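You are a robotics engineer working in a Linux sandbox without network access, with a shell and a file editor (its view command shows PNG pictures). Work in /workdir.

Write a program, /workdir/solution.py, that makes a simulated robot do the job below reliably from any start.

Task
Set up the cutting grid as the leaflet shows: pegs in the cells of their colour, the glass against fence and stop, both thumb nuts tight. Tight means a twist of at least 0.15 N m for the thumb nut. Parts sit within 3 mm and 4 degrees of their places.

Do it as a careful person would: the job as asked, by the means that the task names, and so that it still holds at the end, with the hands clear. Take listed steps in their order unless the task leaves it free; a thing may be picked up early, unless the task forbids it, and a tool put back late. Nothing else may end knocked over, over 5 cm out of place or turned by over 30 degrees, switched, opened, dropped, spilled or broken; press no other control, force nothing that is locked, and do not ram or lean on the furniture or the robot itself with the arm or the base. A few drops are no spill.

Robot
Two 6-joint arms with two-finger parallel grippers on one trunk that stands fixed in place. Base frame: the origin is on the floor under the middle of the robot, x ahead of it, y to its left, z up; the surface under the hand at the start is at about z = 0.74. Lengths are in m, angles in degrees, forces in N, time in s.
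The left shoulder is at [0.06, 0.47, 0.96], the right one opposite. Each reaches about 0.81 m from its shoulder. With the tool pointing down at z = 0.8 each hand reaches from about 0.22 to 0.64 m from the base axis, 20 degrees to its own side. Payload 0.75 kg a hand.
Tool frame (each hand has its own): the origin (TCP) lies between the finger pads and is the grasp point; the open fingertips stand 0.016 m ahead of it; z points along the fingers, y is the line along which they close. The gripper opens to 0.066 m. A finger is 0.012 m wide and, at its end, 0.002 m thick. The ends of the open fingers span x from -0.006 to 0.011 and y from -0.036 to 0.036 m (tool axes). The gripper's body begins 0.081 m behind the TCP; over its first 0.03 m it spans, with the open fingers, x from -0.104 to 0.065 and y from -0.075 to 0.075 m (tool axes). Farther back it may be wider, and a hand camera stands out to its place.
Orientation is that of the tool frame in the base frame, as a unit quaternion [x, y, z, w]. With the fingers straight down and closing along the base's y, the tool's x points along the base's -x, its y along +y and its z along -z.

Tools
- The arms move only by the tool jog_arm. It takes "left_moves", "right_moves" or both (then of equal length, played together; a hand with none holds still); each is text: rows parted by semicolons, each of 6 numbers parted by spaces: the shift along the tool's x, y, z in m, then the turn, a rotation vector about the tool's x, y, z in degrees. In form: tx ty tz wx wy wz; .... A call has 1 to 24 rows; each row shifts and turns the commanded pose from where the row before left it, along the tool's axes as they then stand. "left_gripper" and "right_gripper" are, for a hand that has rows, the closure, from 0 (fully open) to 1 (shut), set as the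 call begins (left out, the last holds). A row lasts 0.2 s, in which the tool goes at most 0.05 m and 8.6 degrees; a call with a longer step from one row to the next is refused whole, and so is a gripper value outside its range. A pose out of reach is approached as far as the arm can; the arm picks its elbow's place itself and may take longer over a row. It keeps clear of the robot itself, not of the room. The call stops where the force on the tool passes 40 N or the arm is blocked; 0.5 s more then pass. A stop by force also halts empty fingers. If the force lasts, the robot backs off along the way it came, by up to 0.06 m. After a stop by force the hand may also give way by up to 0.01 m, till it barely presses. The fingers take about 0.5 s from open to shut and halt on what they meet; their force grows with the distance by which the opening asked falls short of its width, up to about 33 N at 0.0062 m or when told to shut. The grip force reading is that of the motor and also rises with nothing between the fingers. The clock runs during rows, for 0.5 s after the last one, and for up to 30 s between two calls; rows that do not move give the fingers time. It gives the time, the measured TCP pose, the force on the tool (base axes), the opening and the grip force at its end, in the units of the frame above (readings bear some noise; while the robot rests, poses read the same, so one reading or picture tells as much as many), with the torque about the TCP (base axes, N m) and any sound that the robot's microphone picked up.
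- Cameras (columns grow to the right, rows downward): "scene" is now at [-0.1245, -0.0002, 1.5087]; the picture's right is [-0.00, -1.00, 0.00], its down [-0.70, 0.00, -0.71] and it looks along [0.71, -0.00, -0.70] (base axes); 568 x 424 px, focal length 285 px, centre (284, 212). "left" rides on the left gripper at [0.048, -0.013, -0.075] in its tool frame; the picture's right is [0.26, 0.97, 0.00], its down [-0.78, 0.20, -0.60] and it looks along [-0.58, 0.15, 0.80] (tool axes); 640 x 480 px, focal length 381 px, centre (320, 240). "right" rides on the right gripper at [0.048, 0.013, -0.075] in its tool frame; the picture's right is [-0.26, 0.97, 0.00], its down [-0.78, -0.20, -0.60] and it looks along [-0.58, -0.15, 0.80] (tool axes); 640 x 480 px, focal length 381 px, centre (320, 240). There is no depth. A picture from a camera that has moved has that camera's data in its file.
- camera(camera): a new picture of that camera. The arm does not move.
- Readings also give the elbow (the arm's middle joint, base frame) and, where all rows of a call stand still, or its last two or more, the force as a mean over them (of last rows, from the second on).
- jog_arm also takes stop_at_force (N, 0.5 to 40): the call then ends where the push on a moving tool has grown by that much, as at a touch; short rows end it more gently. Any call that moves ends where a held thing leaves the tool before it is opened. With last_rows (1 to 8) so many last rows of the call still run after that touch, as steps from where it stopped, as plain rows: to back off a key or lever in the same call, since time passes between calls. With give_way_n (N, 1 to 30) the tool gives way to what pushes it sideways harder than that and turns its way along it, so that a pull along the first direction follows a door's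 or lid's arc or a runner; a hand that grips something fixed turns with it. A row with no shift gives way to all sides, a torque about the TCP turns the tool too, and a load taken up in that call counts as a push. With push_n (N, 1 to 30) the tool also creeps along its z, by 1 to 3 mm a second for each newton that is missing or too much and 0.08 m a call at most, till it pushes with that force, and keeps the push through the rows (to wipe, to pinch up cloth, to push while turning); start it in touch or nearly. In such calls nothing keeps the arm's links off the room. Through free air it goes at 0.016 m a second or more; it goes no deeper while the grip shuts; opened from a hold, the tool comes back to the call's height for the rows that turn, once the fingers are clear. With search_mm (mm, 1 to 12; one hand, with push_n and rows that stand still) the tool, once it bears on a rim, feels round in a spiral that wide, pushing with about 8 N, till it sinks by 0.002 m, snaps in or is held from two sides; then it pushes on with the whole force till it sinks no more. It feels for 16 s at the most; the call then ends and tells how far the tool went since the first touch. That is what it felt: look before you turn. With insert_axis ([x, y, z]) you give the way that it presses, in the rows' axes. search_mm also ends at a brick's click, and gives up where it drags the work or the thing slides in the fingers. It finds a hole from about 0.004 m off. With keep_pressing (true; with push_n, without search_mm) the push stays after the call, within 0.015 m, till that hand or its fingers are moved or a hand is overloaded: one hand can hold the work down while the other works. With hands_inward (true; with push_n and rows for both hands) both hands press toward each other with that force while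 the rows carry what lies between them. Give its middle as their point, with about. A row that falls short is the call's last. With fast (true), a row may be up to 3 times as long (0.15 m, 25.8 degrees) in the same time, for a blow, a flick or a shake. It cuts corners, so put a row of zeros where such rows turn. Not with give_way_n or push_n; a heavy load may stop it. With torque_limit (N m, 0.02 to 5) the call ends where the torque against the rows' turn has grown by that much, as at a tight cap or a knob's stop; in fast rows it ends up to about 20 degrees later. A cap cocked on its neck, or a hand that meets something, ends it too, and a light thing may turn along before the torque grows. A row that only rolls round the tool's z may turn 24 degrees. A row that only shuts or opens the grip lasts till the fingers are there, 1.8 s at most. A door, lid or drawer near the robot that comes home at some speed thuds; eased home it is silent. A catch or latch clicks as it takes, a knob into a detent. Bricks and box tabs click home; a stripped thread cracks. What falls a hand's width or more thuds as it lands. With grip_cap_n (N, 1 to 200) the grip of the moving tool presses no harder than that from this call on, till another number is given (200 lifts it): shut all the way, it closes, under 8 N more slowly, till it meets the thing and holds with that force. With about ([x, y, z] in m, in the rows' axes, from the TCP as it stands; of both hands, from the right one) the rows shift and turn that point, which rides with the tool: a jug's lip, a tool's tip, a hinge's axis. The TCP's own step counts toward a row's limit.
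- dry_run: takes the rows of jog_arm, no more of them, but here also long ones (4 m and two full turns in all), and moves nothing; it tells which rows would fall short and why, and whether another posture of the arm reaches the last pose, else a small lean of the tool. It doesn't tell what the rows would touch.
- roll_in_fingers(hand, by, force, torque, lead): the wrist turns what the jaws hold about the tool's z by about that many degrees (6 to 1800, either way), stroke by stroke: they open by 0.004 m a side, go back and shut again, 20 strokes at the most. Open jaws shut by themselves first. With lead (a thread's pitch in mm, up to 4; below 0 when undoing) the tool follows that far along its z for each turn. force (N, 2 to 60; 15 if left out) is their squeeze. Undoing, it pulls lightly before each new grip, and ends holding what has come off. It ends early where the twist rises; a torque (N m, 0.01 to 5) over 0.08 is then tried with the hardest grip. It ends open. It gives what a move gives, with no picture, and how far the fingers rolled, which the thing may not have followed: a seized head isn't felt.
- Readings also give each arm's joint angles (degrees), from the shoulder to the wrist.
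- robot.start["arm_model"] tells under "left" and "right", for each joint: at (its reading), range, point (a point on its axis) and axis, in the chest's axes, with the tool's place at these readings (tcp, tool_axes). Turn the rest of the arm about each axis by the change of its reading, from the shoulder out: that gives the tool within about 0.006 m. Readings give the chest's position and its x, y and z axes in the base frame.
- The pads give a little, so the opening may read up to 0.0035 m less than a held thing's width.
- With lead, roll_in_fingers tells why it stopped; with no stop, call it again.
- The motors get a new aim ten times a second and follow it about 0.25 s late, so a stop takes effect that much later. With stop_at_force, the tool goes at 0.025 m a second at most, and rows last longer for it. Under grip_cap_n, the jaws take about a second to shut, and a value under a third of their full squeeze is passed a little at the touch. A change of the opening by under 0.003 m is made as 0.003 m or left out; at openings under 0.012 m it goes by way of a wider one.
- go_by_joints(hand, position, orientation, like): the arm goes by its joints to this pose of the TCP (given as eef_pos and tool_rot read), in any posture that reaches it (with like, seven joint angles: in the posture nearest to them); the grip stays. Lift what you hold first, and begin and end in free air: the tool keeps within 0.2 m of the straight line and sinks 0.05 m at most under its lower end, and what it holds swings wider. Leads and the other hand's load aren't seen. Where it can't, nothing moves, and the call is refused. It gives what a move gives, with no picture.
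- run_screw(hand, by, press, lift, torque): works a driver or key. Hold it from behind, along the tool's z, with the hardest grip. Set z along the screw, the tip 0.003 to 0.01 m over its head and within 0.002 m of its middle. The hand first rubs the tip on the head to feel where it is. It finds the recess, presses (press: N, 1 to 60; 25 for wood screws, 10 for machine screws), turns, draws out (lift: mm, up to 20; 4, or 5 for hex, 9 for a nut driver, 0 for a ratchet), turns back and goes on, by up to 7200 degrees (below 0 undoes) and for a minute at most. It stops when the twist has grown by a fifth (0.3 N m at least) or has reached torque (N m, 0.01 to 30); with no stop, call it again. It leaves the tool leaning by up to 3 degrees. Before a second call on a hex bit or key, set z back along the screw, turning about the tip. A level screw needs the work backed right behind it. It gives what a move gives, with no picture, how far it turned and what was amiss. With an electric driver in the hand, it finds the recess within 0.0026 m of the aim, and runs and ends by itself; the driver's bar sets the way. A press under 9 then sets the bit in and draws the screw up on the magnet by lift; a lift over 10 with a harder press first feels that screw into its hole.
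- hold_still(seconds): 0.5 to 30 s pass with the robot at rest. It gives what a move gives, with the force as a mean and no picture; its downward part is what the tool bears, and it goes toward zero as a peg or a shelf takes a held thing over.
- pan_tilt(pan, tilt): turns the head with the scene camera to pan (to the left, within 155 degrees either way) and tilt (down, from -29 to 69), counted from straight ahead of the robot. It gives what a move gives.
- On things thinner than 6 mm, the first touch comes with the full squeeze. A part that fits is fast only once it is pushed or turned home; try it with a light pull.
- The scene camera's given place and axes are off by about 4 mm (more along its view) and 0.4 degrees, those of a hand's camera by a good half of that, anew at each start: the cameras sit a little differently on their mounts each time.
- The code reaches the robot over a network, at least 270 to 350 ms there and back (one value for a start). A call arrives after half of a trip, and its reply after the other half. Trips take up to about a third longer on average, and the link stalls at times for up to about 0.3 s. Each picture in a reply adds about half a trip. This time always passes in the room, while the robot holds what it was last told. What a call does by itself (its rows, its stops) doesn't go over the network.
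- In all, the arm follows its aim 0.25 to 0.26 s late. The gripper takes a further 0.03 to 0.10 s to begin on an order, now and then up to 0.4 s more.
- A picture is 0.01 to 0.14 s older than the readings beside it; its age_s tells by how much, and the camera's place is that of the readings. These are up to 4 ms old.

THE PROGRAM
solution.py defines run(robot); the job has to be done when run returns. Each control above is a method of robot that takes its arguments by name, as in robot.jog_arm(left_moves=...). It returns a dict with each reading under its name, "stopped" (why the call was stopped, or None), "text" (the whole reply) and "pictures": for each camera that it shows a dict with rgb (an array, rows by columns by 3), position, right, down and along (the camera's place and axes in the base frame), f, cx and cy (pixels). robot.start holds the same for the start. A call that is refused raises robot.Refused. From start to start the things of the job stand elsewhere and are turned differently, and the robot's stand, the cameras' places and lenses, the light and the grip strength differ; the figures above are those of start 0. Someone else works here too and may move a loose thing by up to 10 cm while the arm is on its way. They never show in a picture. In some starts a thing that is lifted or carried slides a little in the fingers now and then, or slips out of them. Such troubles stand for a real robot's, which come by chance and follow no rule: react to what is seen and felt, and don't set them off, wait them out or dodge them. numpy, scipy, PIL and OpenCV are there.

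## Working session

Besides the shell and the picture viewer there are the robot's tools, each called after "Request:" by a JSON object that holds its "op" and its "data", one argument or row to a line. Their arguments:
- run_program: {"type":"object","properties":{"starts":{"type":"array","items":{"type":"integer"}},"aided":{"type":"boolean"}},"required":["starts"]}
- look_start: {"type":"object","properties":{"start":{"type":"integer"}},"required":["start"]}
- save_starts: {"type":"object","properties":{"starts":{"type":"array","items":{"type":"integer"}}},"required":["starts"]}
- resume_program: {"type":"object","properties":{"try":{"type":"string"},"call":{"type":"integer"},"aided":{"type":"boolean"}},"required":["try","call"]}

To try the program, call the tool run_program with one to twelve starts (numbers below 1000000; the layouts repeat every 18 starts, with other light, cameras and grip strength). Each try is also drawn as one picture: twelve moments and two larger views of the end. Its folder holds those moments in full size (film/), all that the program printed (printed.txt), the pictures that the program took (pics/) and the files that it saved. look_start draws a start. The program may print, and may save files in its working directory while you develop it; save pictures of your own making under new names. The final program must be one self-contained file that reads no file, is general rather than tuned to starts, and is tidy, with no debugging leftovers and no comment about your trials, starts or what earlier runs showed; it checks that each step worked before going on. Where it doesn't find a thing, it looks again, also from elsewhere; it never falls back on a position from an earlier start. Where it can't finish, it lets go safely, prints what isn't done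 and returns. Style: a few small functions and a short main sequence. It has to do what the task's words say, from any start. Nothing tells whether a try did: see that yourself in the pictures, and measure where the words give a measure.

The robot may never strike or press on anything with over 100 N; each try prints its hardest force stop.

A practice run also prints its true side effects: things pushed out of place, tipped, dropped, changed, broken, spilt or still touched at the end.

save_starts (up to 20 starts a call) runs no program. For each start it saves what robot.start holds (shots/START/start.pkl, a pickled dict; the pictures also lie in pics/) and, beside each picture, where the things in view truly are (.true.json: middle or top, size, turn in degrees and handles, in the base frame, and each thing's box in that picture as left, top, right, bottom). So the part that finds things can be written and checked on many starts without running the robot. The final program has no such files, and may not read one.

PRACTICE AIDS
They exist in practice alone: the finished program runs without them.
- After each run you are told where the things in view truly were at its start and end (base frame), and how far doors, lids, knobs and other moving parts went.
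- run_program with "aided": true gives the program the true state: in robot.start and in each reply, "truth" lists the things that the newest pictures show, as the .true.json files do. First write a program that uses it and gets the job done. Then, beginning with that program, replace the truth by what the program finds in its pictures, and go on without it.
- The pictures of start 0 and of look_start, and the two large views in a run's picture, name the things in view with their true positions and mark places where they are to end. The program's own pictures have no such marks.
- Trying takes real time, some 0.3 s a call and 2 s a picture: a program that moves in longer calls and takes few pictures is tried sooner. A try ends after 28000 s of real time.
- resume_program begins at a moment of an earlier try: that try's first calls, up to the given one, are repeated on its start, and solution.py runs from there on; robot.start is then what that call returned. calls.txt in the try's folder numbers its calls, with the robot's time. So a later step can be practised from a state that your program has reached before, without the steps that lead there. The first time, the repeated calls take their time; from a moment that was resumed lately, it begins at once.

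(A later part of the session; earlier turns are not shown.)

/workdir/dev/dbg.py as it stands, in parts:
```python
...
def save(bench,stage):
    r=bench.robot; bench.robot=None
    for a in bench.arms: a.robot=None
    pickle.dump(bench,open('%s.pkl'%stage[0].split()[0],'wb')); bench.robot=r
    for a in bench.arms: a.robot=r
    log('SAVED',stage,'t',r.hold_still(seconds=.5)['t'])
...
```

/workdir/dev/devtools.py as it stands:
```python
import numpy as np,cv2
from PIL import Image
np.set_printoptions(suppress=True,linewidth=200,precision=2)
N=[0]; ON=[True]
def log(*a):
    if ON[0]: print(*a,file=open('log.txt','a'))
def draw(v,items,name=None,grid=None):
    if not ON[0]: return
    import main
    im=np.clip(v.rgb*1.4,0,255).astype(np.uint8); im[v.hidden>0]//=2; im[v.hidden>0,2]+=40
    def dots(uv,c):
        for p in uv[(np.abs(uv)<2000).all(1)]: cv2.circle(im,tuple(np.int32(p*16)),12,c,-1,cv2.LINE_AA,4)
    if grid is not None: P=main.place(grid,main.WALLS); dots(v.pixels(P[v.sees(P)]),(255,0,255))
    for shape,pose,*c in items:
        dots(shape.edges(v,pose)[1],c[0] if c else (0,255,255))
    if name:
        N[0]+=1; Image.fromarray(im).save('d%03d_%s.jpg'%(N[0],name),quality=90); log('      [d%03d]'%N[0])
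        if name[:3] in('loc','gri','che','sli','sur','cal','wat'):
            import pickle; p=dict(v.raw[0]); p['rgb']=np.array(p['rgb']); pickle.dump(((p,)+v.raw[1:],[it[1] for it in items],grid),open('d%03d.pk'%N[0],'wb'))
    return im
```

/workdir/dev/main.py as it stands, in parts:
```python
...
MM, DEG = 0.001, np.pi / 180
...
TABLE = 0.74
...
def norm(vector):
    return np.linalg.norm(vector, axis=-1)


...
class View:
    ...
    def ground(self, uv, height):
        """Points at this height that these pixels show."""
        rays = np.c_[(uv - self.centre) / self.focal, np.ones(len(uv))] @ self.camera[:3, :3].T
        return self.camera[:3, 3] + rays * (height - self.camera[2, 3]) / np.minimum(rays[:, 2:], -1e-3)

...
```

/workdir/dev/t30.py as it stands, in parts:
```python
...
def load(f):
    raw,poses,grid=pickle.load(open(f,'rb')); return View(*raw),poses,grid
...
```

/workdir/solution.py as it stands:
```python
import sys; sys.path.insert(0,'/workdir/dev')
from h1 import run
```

View /workdir/dev/v.png

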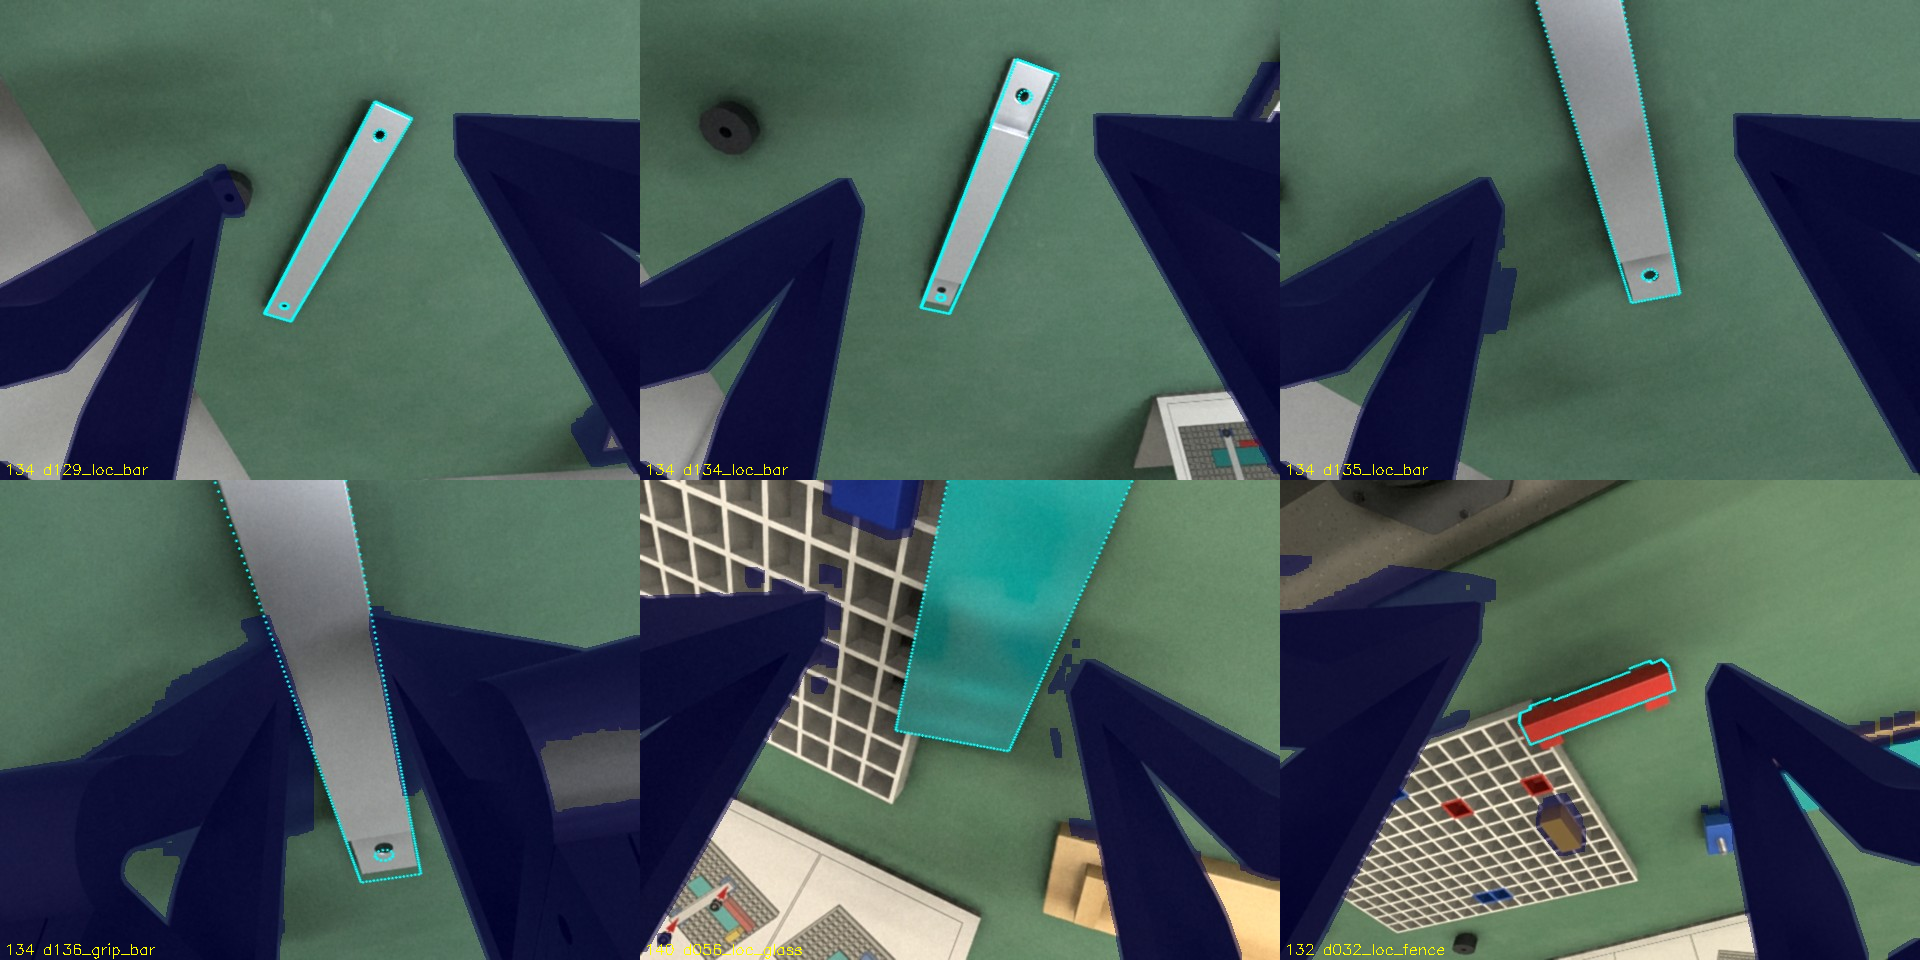

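```bash
cd /workdir/dev; for a in "134 1" "134 3" "133 1" "137 1" "141 1" "142 1"; do set -- $a; echo "-- $a"; W=200 ./lx 060 $1 'did not get the glass' 22 0 $2 | grep -E 'TRUTH|locate|grasp|width' | sed 's/fence\[.*foot\[[^]]*\]//' | tail -7; done; W=200 ./lx 060 141 'not in sight' 4 6 1;  W=170 ./lx 060 135 'left arm was stopped' 8 3 1;  W=170 ./lx 060 135 'left arm was stopped' 8 3 2
```

```text
-- 134 1
TRUTH grid(340 -17 -95)  TILT glass 23 at [0.471, 0.135, 0.751]
  locate glass 1.0 0.97 [  5.03 -38.42 -10.07  -6.92  21.73  -4.24] z 7.9 [d090]
  grasp 9.4 along -0.009 pitch 10 [-30.97  70.78  42.38 -24.25  76.87  50.99] [-58.33  57.85  63.13  -7.64  51.12  40.46] 0.051
  locate glass 1.0 0.96 [-2.62  0.25  1.36  0.82 -0.41  0.48] z 9.3 [d091]
  at grasp [-0.09  0.39  1.24 -0.09 -0.23  0.01] [-2.6  1.8  7.7] raised 4.0
  width 0.0
-- 134 3
  locate glass 1.0 0.95 [ 19.29   8.43 -10.63  -6.81  18.91   0.16] z 7.4 [d101]
  grasp 8.0 along 0.01 pitch 0 [ -32.25   71.35   40.2   -15.93   81.45 -136.22] [-60.56  63.47  51.5   -0.1   64.97  33.89] 0.066
  locate glass 1.0 0.98 [-1.2   1.44  0.74  0.21  0.54  0.48] z 8.1 [d102]
  at grasp [ 1.37  0.11  1.55 -0.1  -0.14  0.15] [-1.2  1.3  7. ] raised 4.0
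  at grasp [-0.83  0.42  1.75  0.17  0.22  0.08] [-1.6  1.   7.6] raised 4.0
  at grasp [-0.63  0.52  1.65  0.2   0.23  0.24] [-8.1  5.3  7.8] raised 4.0
  width 0.0
-- 133 1
  locate glass 0.99 0.95 [ 0.45 -0.15  0.   -0.   -0.   -0.1 ] z 15.3 [d072]
TRUTH grid(333 39 86)  glass[-23 -11 0 0]
  locate glass 1.0 0.91 [ 0.67 -0.14  0.12  0.16 -0.32 -0.1 ] z 16.1 [d075]
  grasp 2.6 along 0.01 pitch 0 [-57.47  61.9   54.7    0.38  63.4   38.04] [-57.36  61.95  54.64   0.14  63.45  38.13] 0.11
  locate glass 0.97 1.0 [ 0.12  0.12  0.51 -0.    0.77 -0.04] z 16.6 [d076]
  at grasp [-0.1   0.08 -0.18  0.06  0.23  0.02] [-0.2 -0.5  4.7] raised 1.6
  width 0.0562
-- 137 1
  locate glass 1.0 1.0 [ -1.44 -15.09  -8.25  -0.24  22.61   1.79] z 9.7 [d066]
  grasp 6.2 along 0.01 pitch 0 [ -31.     70.74   41.58  -11.94   87.1  -120.16] [-56.23  52.86  72.88   0.01  54.26  32.09] 0.064
  locate glass 1.0 1.0 [-0.36  0.24 -0.05 -0.08 -1.37 -0.16] z 9.7 [d067]
  at grasp [-0.67 -0.05  1.82 -0.11  0.45 -0.03] [-12.7   7.9   6.6] raised 4.0
  at grasp [-0.56 -0.16  1.64  0.18  0.05  0.24] [-2.   2.4  6.7] raised 4.0
  at grasp [ 2.54 -1.47  1.26 -0.02 -0.28  0.04] [ 7.7 -3.8  9.6] raised 4.0
  width 0.0
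-- 141 1
  locate glass 1.0 1.0 [ 14.76   3.11 -18.81  -0.18   0.02  -3.37] z -0.8 [d075]
  grasp 7.5 along 0.039 pitch 10 [-46.89  47.98  87.68  -7.85  52.45 -32.27] [-58.88  65.03  48.96   9.21  60.28 122.72] 0.075
  locate glass 0.96 0.97 [-1.72  0.93  0.26  0.17 -0.11 -0.01] z -0.5 [d076]
  at grasp [ 1.38 -0.55  7.84 -0.34 -0.62 -0.59] [-1.9  6.  21.9] raised 2.8
  at grasp [ 0.28 -0.13  5.19 -0.14  0.05 -0.38] [-8.9 11.3 10.9] raised 2.8
  at grasp [ 1.06 -0.14  4.78  0.3  -0.1  -0.43] [-9.4 10.7 11.5] raised 2.8
  width 0.0
-- 142 1
  locate glass 0.82 0.77 [ 0.18 -0.5   0.    0.   -0.   -0.76] z 15.7 [d089]
TRUTH grid(340 -25 -99)  glass[-23 -11 0 -1]
  locate glass 0.97 0.87 [ 0.13 -1.04  0.    0.   -0.   -0.52] z 16.0 [d092]
  grasp 2.2 along 0.01 pitch 0 [ 59.4   60.68  57.18  -0.02  62.15 -20.8 ] [ 59.44  60.9   56.83  -0.    62.28 -21.29] 0.111
  locate glass 0.95 0.73 [ 0.19  0.82 -0.    0.03  0.01 -0.21] z 16.0 [d093]
  at grasp [ 0.05 -1.16 -0.64 -0.06  0.01 -0.22] [-2.  -3.6  3. ] raised 1.6
  width 0.0563
TROUBLE test drop 
TRUTH grid(360 8 -6) fence[-81 -45 -10 0] stop[-117 -0 -10 1] foot[0 -80 -10 0] foot[-1 81 -10 1] TILT glass 23 at [0.42, 0.128, 0.751]
TRUTH grid(360 8 -6) fence[-81 -45 -10 0] stop[-117 -0 -10 1] foot[0 -80 -10 0] foot[-1 81 -10 1] TILT glass 23 at [0.42, 0.128, 0.751]
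TRUTH grid(360 8 -6) fence[-81 -45 -10 0] stop[-117 -0 -10 1] foot[0 -80 -10 0] foot[-1 81 -10 1] TILT glass 23 at [0.42, 0.128, 0.751]
TROUBLE the grid is not in sight 
TRUTH grid(360 8 -6) fence[-81 -45 -10 0] stop[-117 -0 -10 1] foot[0 -80 -10 0] foot[-1 81 -10 1] TILT glass 23 at [0.42, 0.128, 0.751]
TRUTH grid(360 8 -6) fence[-81 -45 -10 0] stop[-117 -0 -10 1] foot[0 -80 -10 0] foot[-1 81 -10 1] TILT glass 23 at [0.42, 0.128, 0.751]
  survey [-3.06 -5.07 -1.21]
  scene glass [(array([0.41, 0.12]), 1.57)]
  scene bar [(array([ 0.43, -0.41]), 1.7)]
  scene nut [(array([ 0.55, -0.2 ]), 1.65), (array([ 0.34, -0.49]), 1.72)] [d068]
   press 0.9 [-0.3  1.3  8.1]
   press 0.8 [-2.1  1.2 11.8]
  at grasp [-0.23  1.17  1.31 -0.27 -0.    0.09] [-2.1  1.2 11.8] raised 2.2
  gripped glass 0.049 [ 0.    0.05  0.    0.    0.   -0.08] row 0.8789378437310509 [d104]
  in hand glass 0.049 0.16
  in hand glass 0.049 nan [d105]
TROUBLE the glass has slipped in the fingers 
===== aside glass True None
TROUBLE the left arm was stopped on its way 
TRUTH grid(470 224 -85) fence[-80 -45 -10 0] stop[-117 -1 -10 0] foot[-0 80 -10 0] foot[1 -81 -10 0]
  survey [-0.9   1.2  -0.05]
  scene glass [(array([0.39, 0.46]), 1.7)]
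   grid fit 731 731 misfit 0.0 [ 0.   0.1  0.  -0.  -0.  -0. ] [d107]
  locate glass 1.0 1.0 [ 15.75  11.67 -19.72   1.17   1.24  -2.81] z -1.7 [d108]
  grasp 5.4 along 0.01 pitch 0 [  0.59  38.35 107.49   2.09  35.38 -58.32] [-30.77  48.65  81.33  -0.01  50.    54.21] 0.09
  locate glass 0.95 0.95 [-1.82  0.34  1.55 -1.45 -1.3  -0.14] z -0.2 [d109]
   press 0.6 [-2.8  0.9  8. ]
  at grasp [-1.23  0.61  1.09 -0.1   0.21 -0.06] [-2.8  0.9  8. ] raised 2.2
  gripped glass 0.049 [ 0.    1.35  0.   -0.17 -0.   -0.03] row 1.301542636216335 [d110]
  in hand glass 0.049 -0.14
TROUBLE the left arm was stopped on its way 
TRUTH grid(470 224 -85) fence[-80 -45 -10 0] stop[-117 -1 -10 0] foot[-0 80 -10 0] foot[1 -81 -10 0] glass[-4 9 0 9]
  survey [-0.91  1.14 -0.03]
  scene glass [(array([0.47, 0.23]), 0.57)]
```

```bash
cd /workdir/dev; rm -rf src_060; cp -r src src_060; cat ed.py; cat t30.py | head -30; cat build.sh; grep -h "guide bar" -A12 ../shots/0/pics/000_scene.true.json | head -30
```

```text
def sub(f,a,b):
    import glob
    f=glob.glob('/workdir/dev/src/'+f+'*')[0]
    s=open(f).read(); assert s.count(a)==1,(f,a,s.count(a)); open(f,'w').write(s.replace(a,b))
def redef(f,name,text):
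    """replace top-level def (or 4-space method when name starts with '.')"""
    import glob,re
    f=glob.glob('/workdir/dev/src/'+f+'*')[0]; s=open(f).read()
    if name[0]=='.':
        a=s.index('    def '+name[1:]+'('); m=re.search(r'\n\n(    def |    @|\n|$)',s[a:]); b=a+m.start()
        s=s[:a]+text.strip('\n')+s[b:] if text else s[:a]+s[b+2:]
    else:
        a=s.index('\ndef '+name+'(')+1 if '\ndef '+name+'(' in s else s.index('def '+name+'(')
        b=s.find('\n\n\n',a); b=len(s)-1 if b<0 else b
        s=s[:a]+text.strip('\n')+s[b:] if text else s[:a]+s[b+3:]
    open(f,'w').write(s)
import sys,pickle,glob; sys.path.insert(0,'/workdir/dev')
from main import *
import devtools; devtools.ON[0]=False
np.set_printoptions(suppress=True,precision=2,linewidth=200)
def load(f):
    raw,poses,grid=pickle.load(open(f,'rb')); return View(*raw),poses,grid
if __name__=='__main__':
  G=flat(.386,.072,DECK,-6*DEG)
  for n in (1,2,3):
    v,_,_=load('/workdir/runs/052_start51/d%03d.pk'%n)
    import main
    old=main.match_cells
    def mc(view,pose,clear,most):
        r=old(view,pose,clear,most); pose=r[0]
        for c in MARKED:
            for ij in MARKED[c]:
                p=place(pose,cell(*ij))[None]
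                print(c,ij,clear(p),view.sample(view.rgb,p),view.sample(view.light,p),view.sample(view.like(c),p),{k:round(float(view.sample(u,p)[0]),2) for k,u in view.unlike.items() if view.sample(u,p)[0]<.6})
        print(r[1]); return r
    main.match_cells=mc; fit_grid(v,G,cells=3); main.match_cells=old
#!/bin/bash
# builds dev/main.py (with #DEV lines); "final" also writes a clean /workdir/solution.py
cd /workdir/dev; cat src/*.py > main.py
if [ "$1" = final ]; then grep -v '#DEV$' main.py > /workdir/solution.py; fi
{"time_s": 0.0, "things": [{"name": "waffle cutting grid", "centre": [0.442, 0.059, 0.748], "size": [0.29, 0.218, 0.016], "yaw": -89.0, "tilt": 0, "foot_top_z": [0.74, 0.756], "box": [216, 229, 313, 289]}, {"name": "squaring fence", "centre": [0.465, 0.409, 0.752], "size": [0.1, 0.018, 0.024], "yaw": 10.0, "tilt": 0, "foot_top_z": [0.74, 0.764], "box": [154, 237, 164, 264]}, {"name": "glass stop", "centre": [0.401, 0.3, 0.753], "size": [0.018, 0.04, 0.026], "yaw": 136.0, "tilt": 0, "foot_top_z": [0.74, 0.766], "box": [181, 259, 194, 273]}, {"name": "bar foot", "centre": [0.291, 0.423, 0.757], "size": [0.04, 0.022, 0.035], "yaw": 175.0, "tilt": 0, "foot_top_z": [0.74, 0.775], "box": [128, 291, 143, 306]}, {"name": "bar foot", "centre": [0.347, -0.175, 0.757], "size": [0.04, 0.022, 0.035], "yaw": -10.0, "tilt": 0, "foot_top_z": [0.74, 0.775], "box": [337, 273, 345, 288]}, {"name": "long teal glass strip", "centre": [0.567, 0.329, 0.759], "size": [0.17, 0.05, 0.003], "yaw": -92.0, "tilt": 0, "foot_top_z": [0.758, 0.761], "box": [164, 221, 215, 232]}, {"name": "guide bar", "centre": [0.464, -0.308, 0.747], "size": [0.024, 0.194, 0.014], "yaw": -58.0, "tilt": 0, "foot_top_z": [0.74, 0.754], "box": [353, 230, 400, 273]}, {"name": "thumb nut", "centre": [0.53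, -0.143, 0.748], "size": [0.028, 0.028, 0.016], "yaw": -130.0, "tilt": 0, "foot_top_z": [0.74, 0.756], "box": [320, 232, 328, 240]}, {"name": "thumb nut", "centre": [0.587, -0.15, 0.748], "size": [0.028, 0.028, 0.016], "yaw": -90.0, "tilt": 0, "foot_top_z": [0.74, 0.756], "box": [320, 220, 328, 228]}, {"name": "strip rest", "centre": [0.567, 0.329, 0.749], "size": [0.15, 0.06, 0.018], "yaw": -92.0, "tilt": 0, "foot_top_z": [0.74, 0.758], "box": [168, 232, 212, 237]}]}
```

```bash
cd /workdir/dev; cat > t60.py <<'EOF'
from t30 import *
from PIL import Image
v,_,_=load('/workdir/runs/060_start134/d134.pk')
v2,_,_=load('/workdir/runs/060_start134/d136.pk')
a=np.clip(np.float32(v.raw[0]['rgb'])*1.4,0,255).astype(np.uint8)[40:330,250:450]
b=np.clip(np.float32(v2.raw[0]['rgb'])*1.4,0,255).astype(np.uint8)[270:415,330:430]
Image.fromarray(np.hstack([cv2.resize(a,None,fx=3,fy=3,interpolation=cv2.INTER_CUBIC),cv2.resize(b,None,fx=6,fy=6,interpolation=cv2.INTER_CUBIC)])).save('v.png')
print(v.ground(np.array([[383.,96],[301,290]]),TABLE+.006), v.ground(np.array([[370.,133],[306,281]]),TABLE+.014))
EOF
python t60.py
```

```text
[[ 0.4  -0.3   0.75]
 [ 0.55 -0.35  0.75]] [[ 0.42 -0.31  0.75]
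 [ 0.54 -0.34  0.75]]
```

View /workdir/dev/v.png

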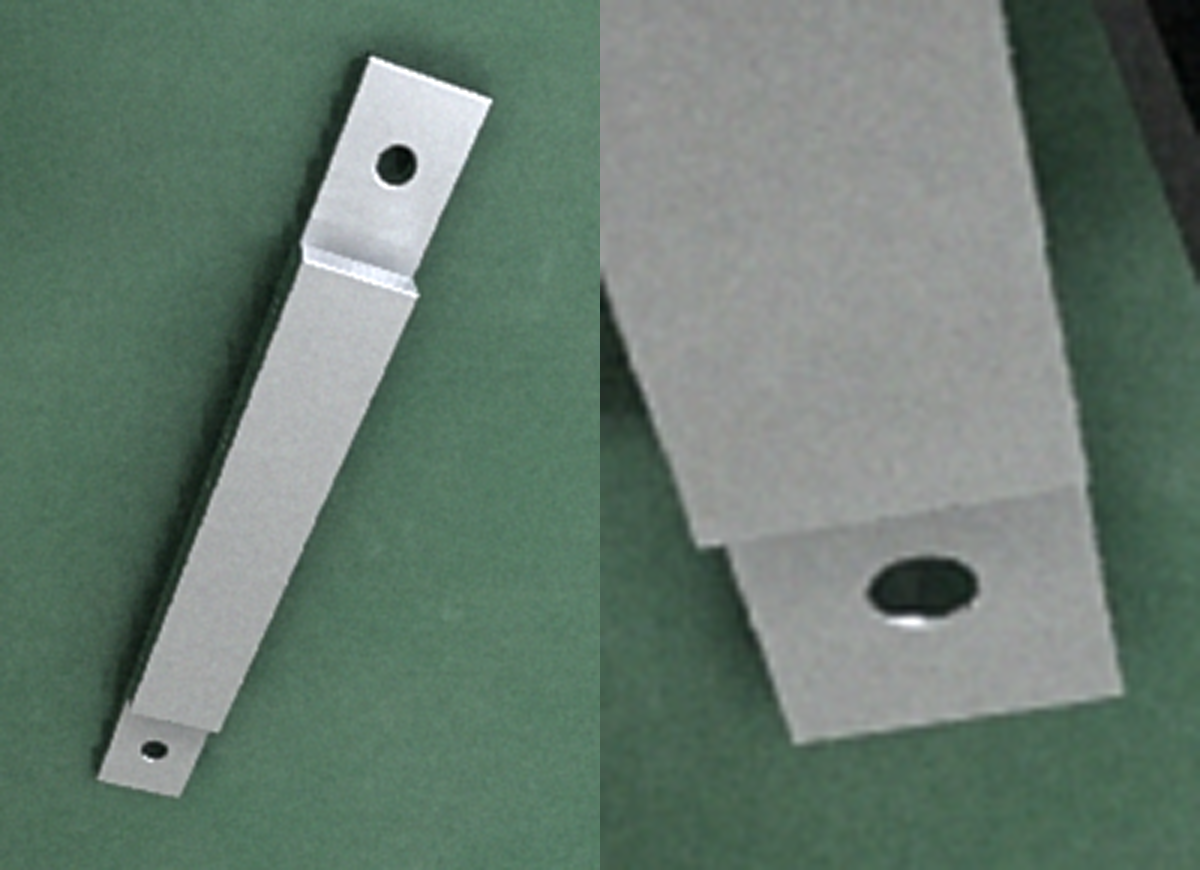

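```bash
cd /workdir/dev; cat > t60.py <<'EOF'
from t30 import *
v,_,_=load('/workdir/runs/060_start134/d134.pk')
def P(pts,z): return v.ground(np.array(pts,float)/3+[250,40]-1/3,TABLE+z)
for z in (.005,.006,.007):
  ends=P([(371,57),(492,100),(98,778),(180,797)],z); holes=P([(397,165),(154,750)],z)
  print(z,norm(ends[0]-ends[2])/MM,norm(ends[1]-ends[3])/MM,norm(ends[0]-ends[1])/MM,norm(holes[0]-holes[1])/MM, ends.mean(0)/MM)
rib=P([(302,261),(419,295),(131,711),(220,732)],.014)
print(norm(rib[0]-rib[2])/MM,norm(rib[1]-rib[3])/MM,norm(rib[0]-rib[1])/MM,rib.mean(0)/MM)
EOF
python t60.py
```

```text
0.005 191.913741861916 192.494720128773 23.608832433683368 161.18244614200535 [ 477.03 -325.48  745.  ]
0.006 191.03248770367944 191.61079815994307 23.500422365954783 160.44230789281428 [ 476.38 -325.57  746.  ]
0.007 190.15123354544275 190.72687619111326 23.392012298226188 159.70216964362314 [ 475.73 -325.65  747.  ]
121.35236040570635 122.15066589509993 23.7864658370335 [ 476.84 -325.57  754.  ]
```

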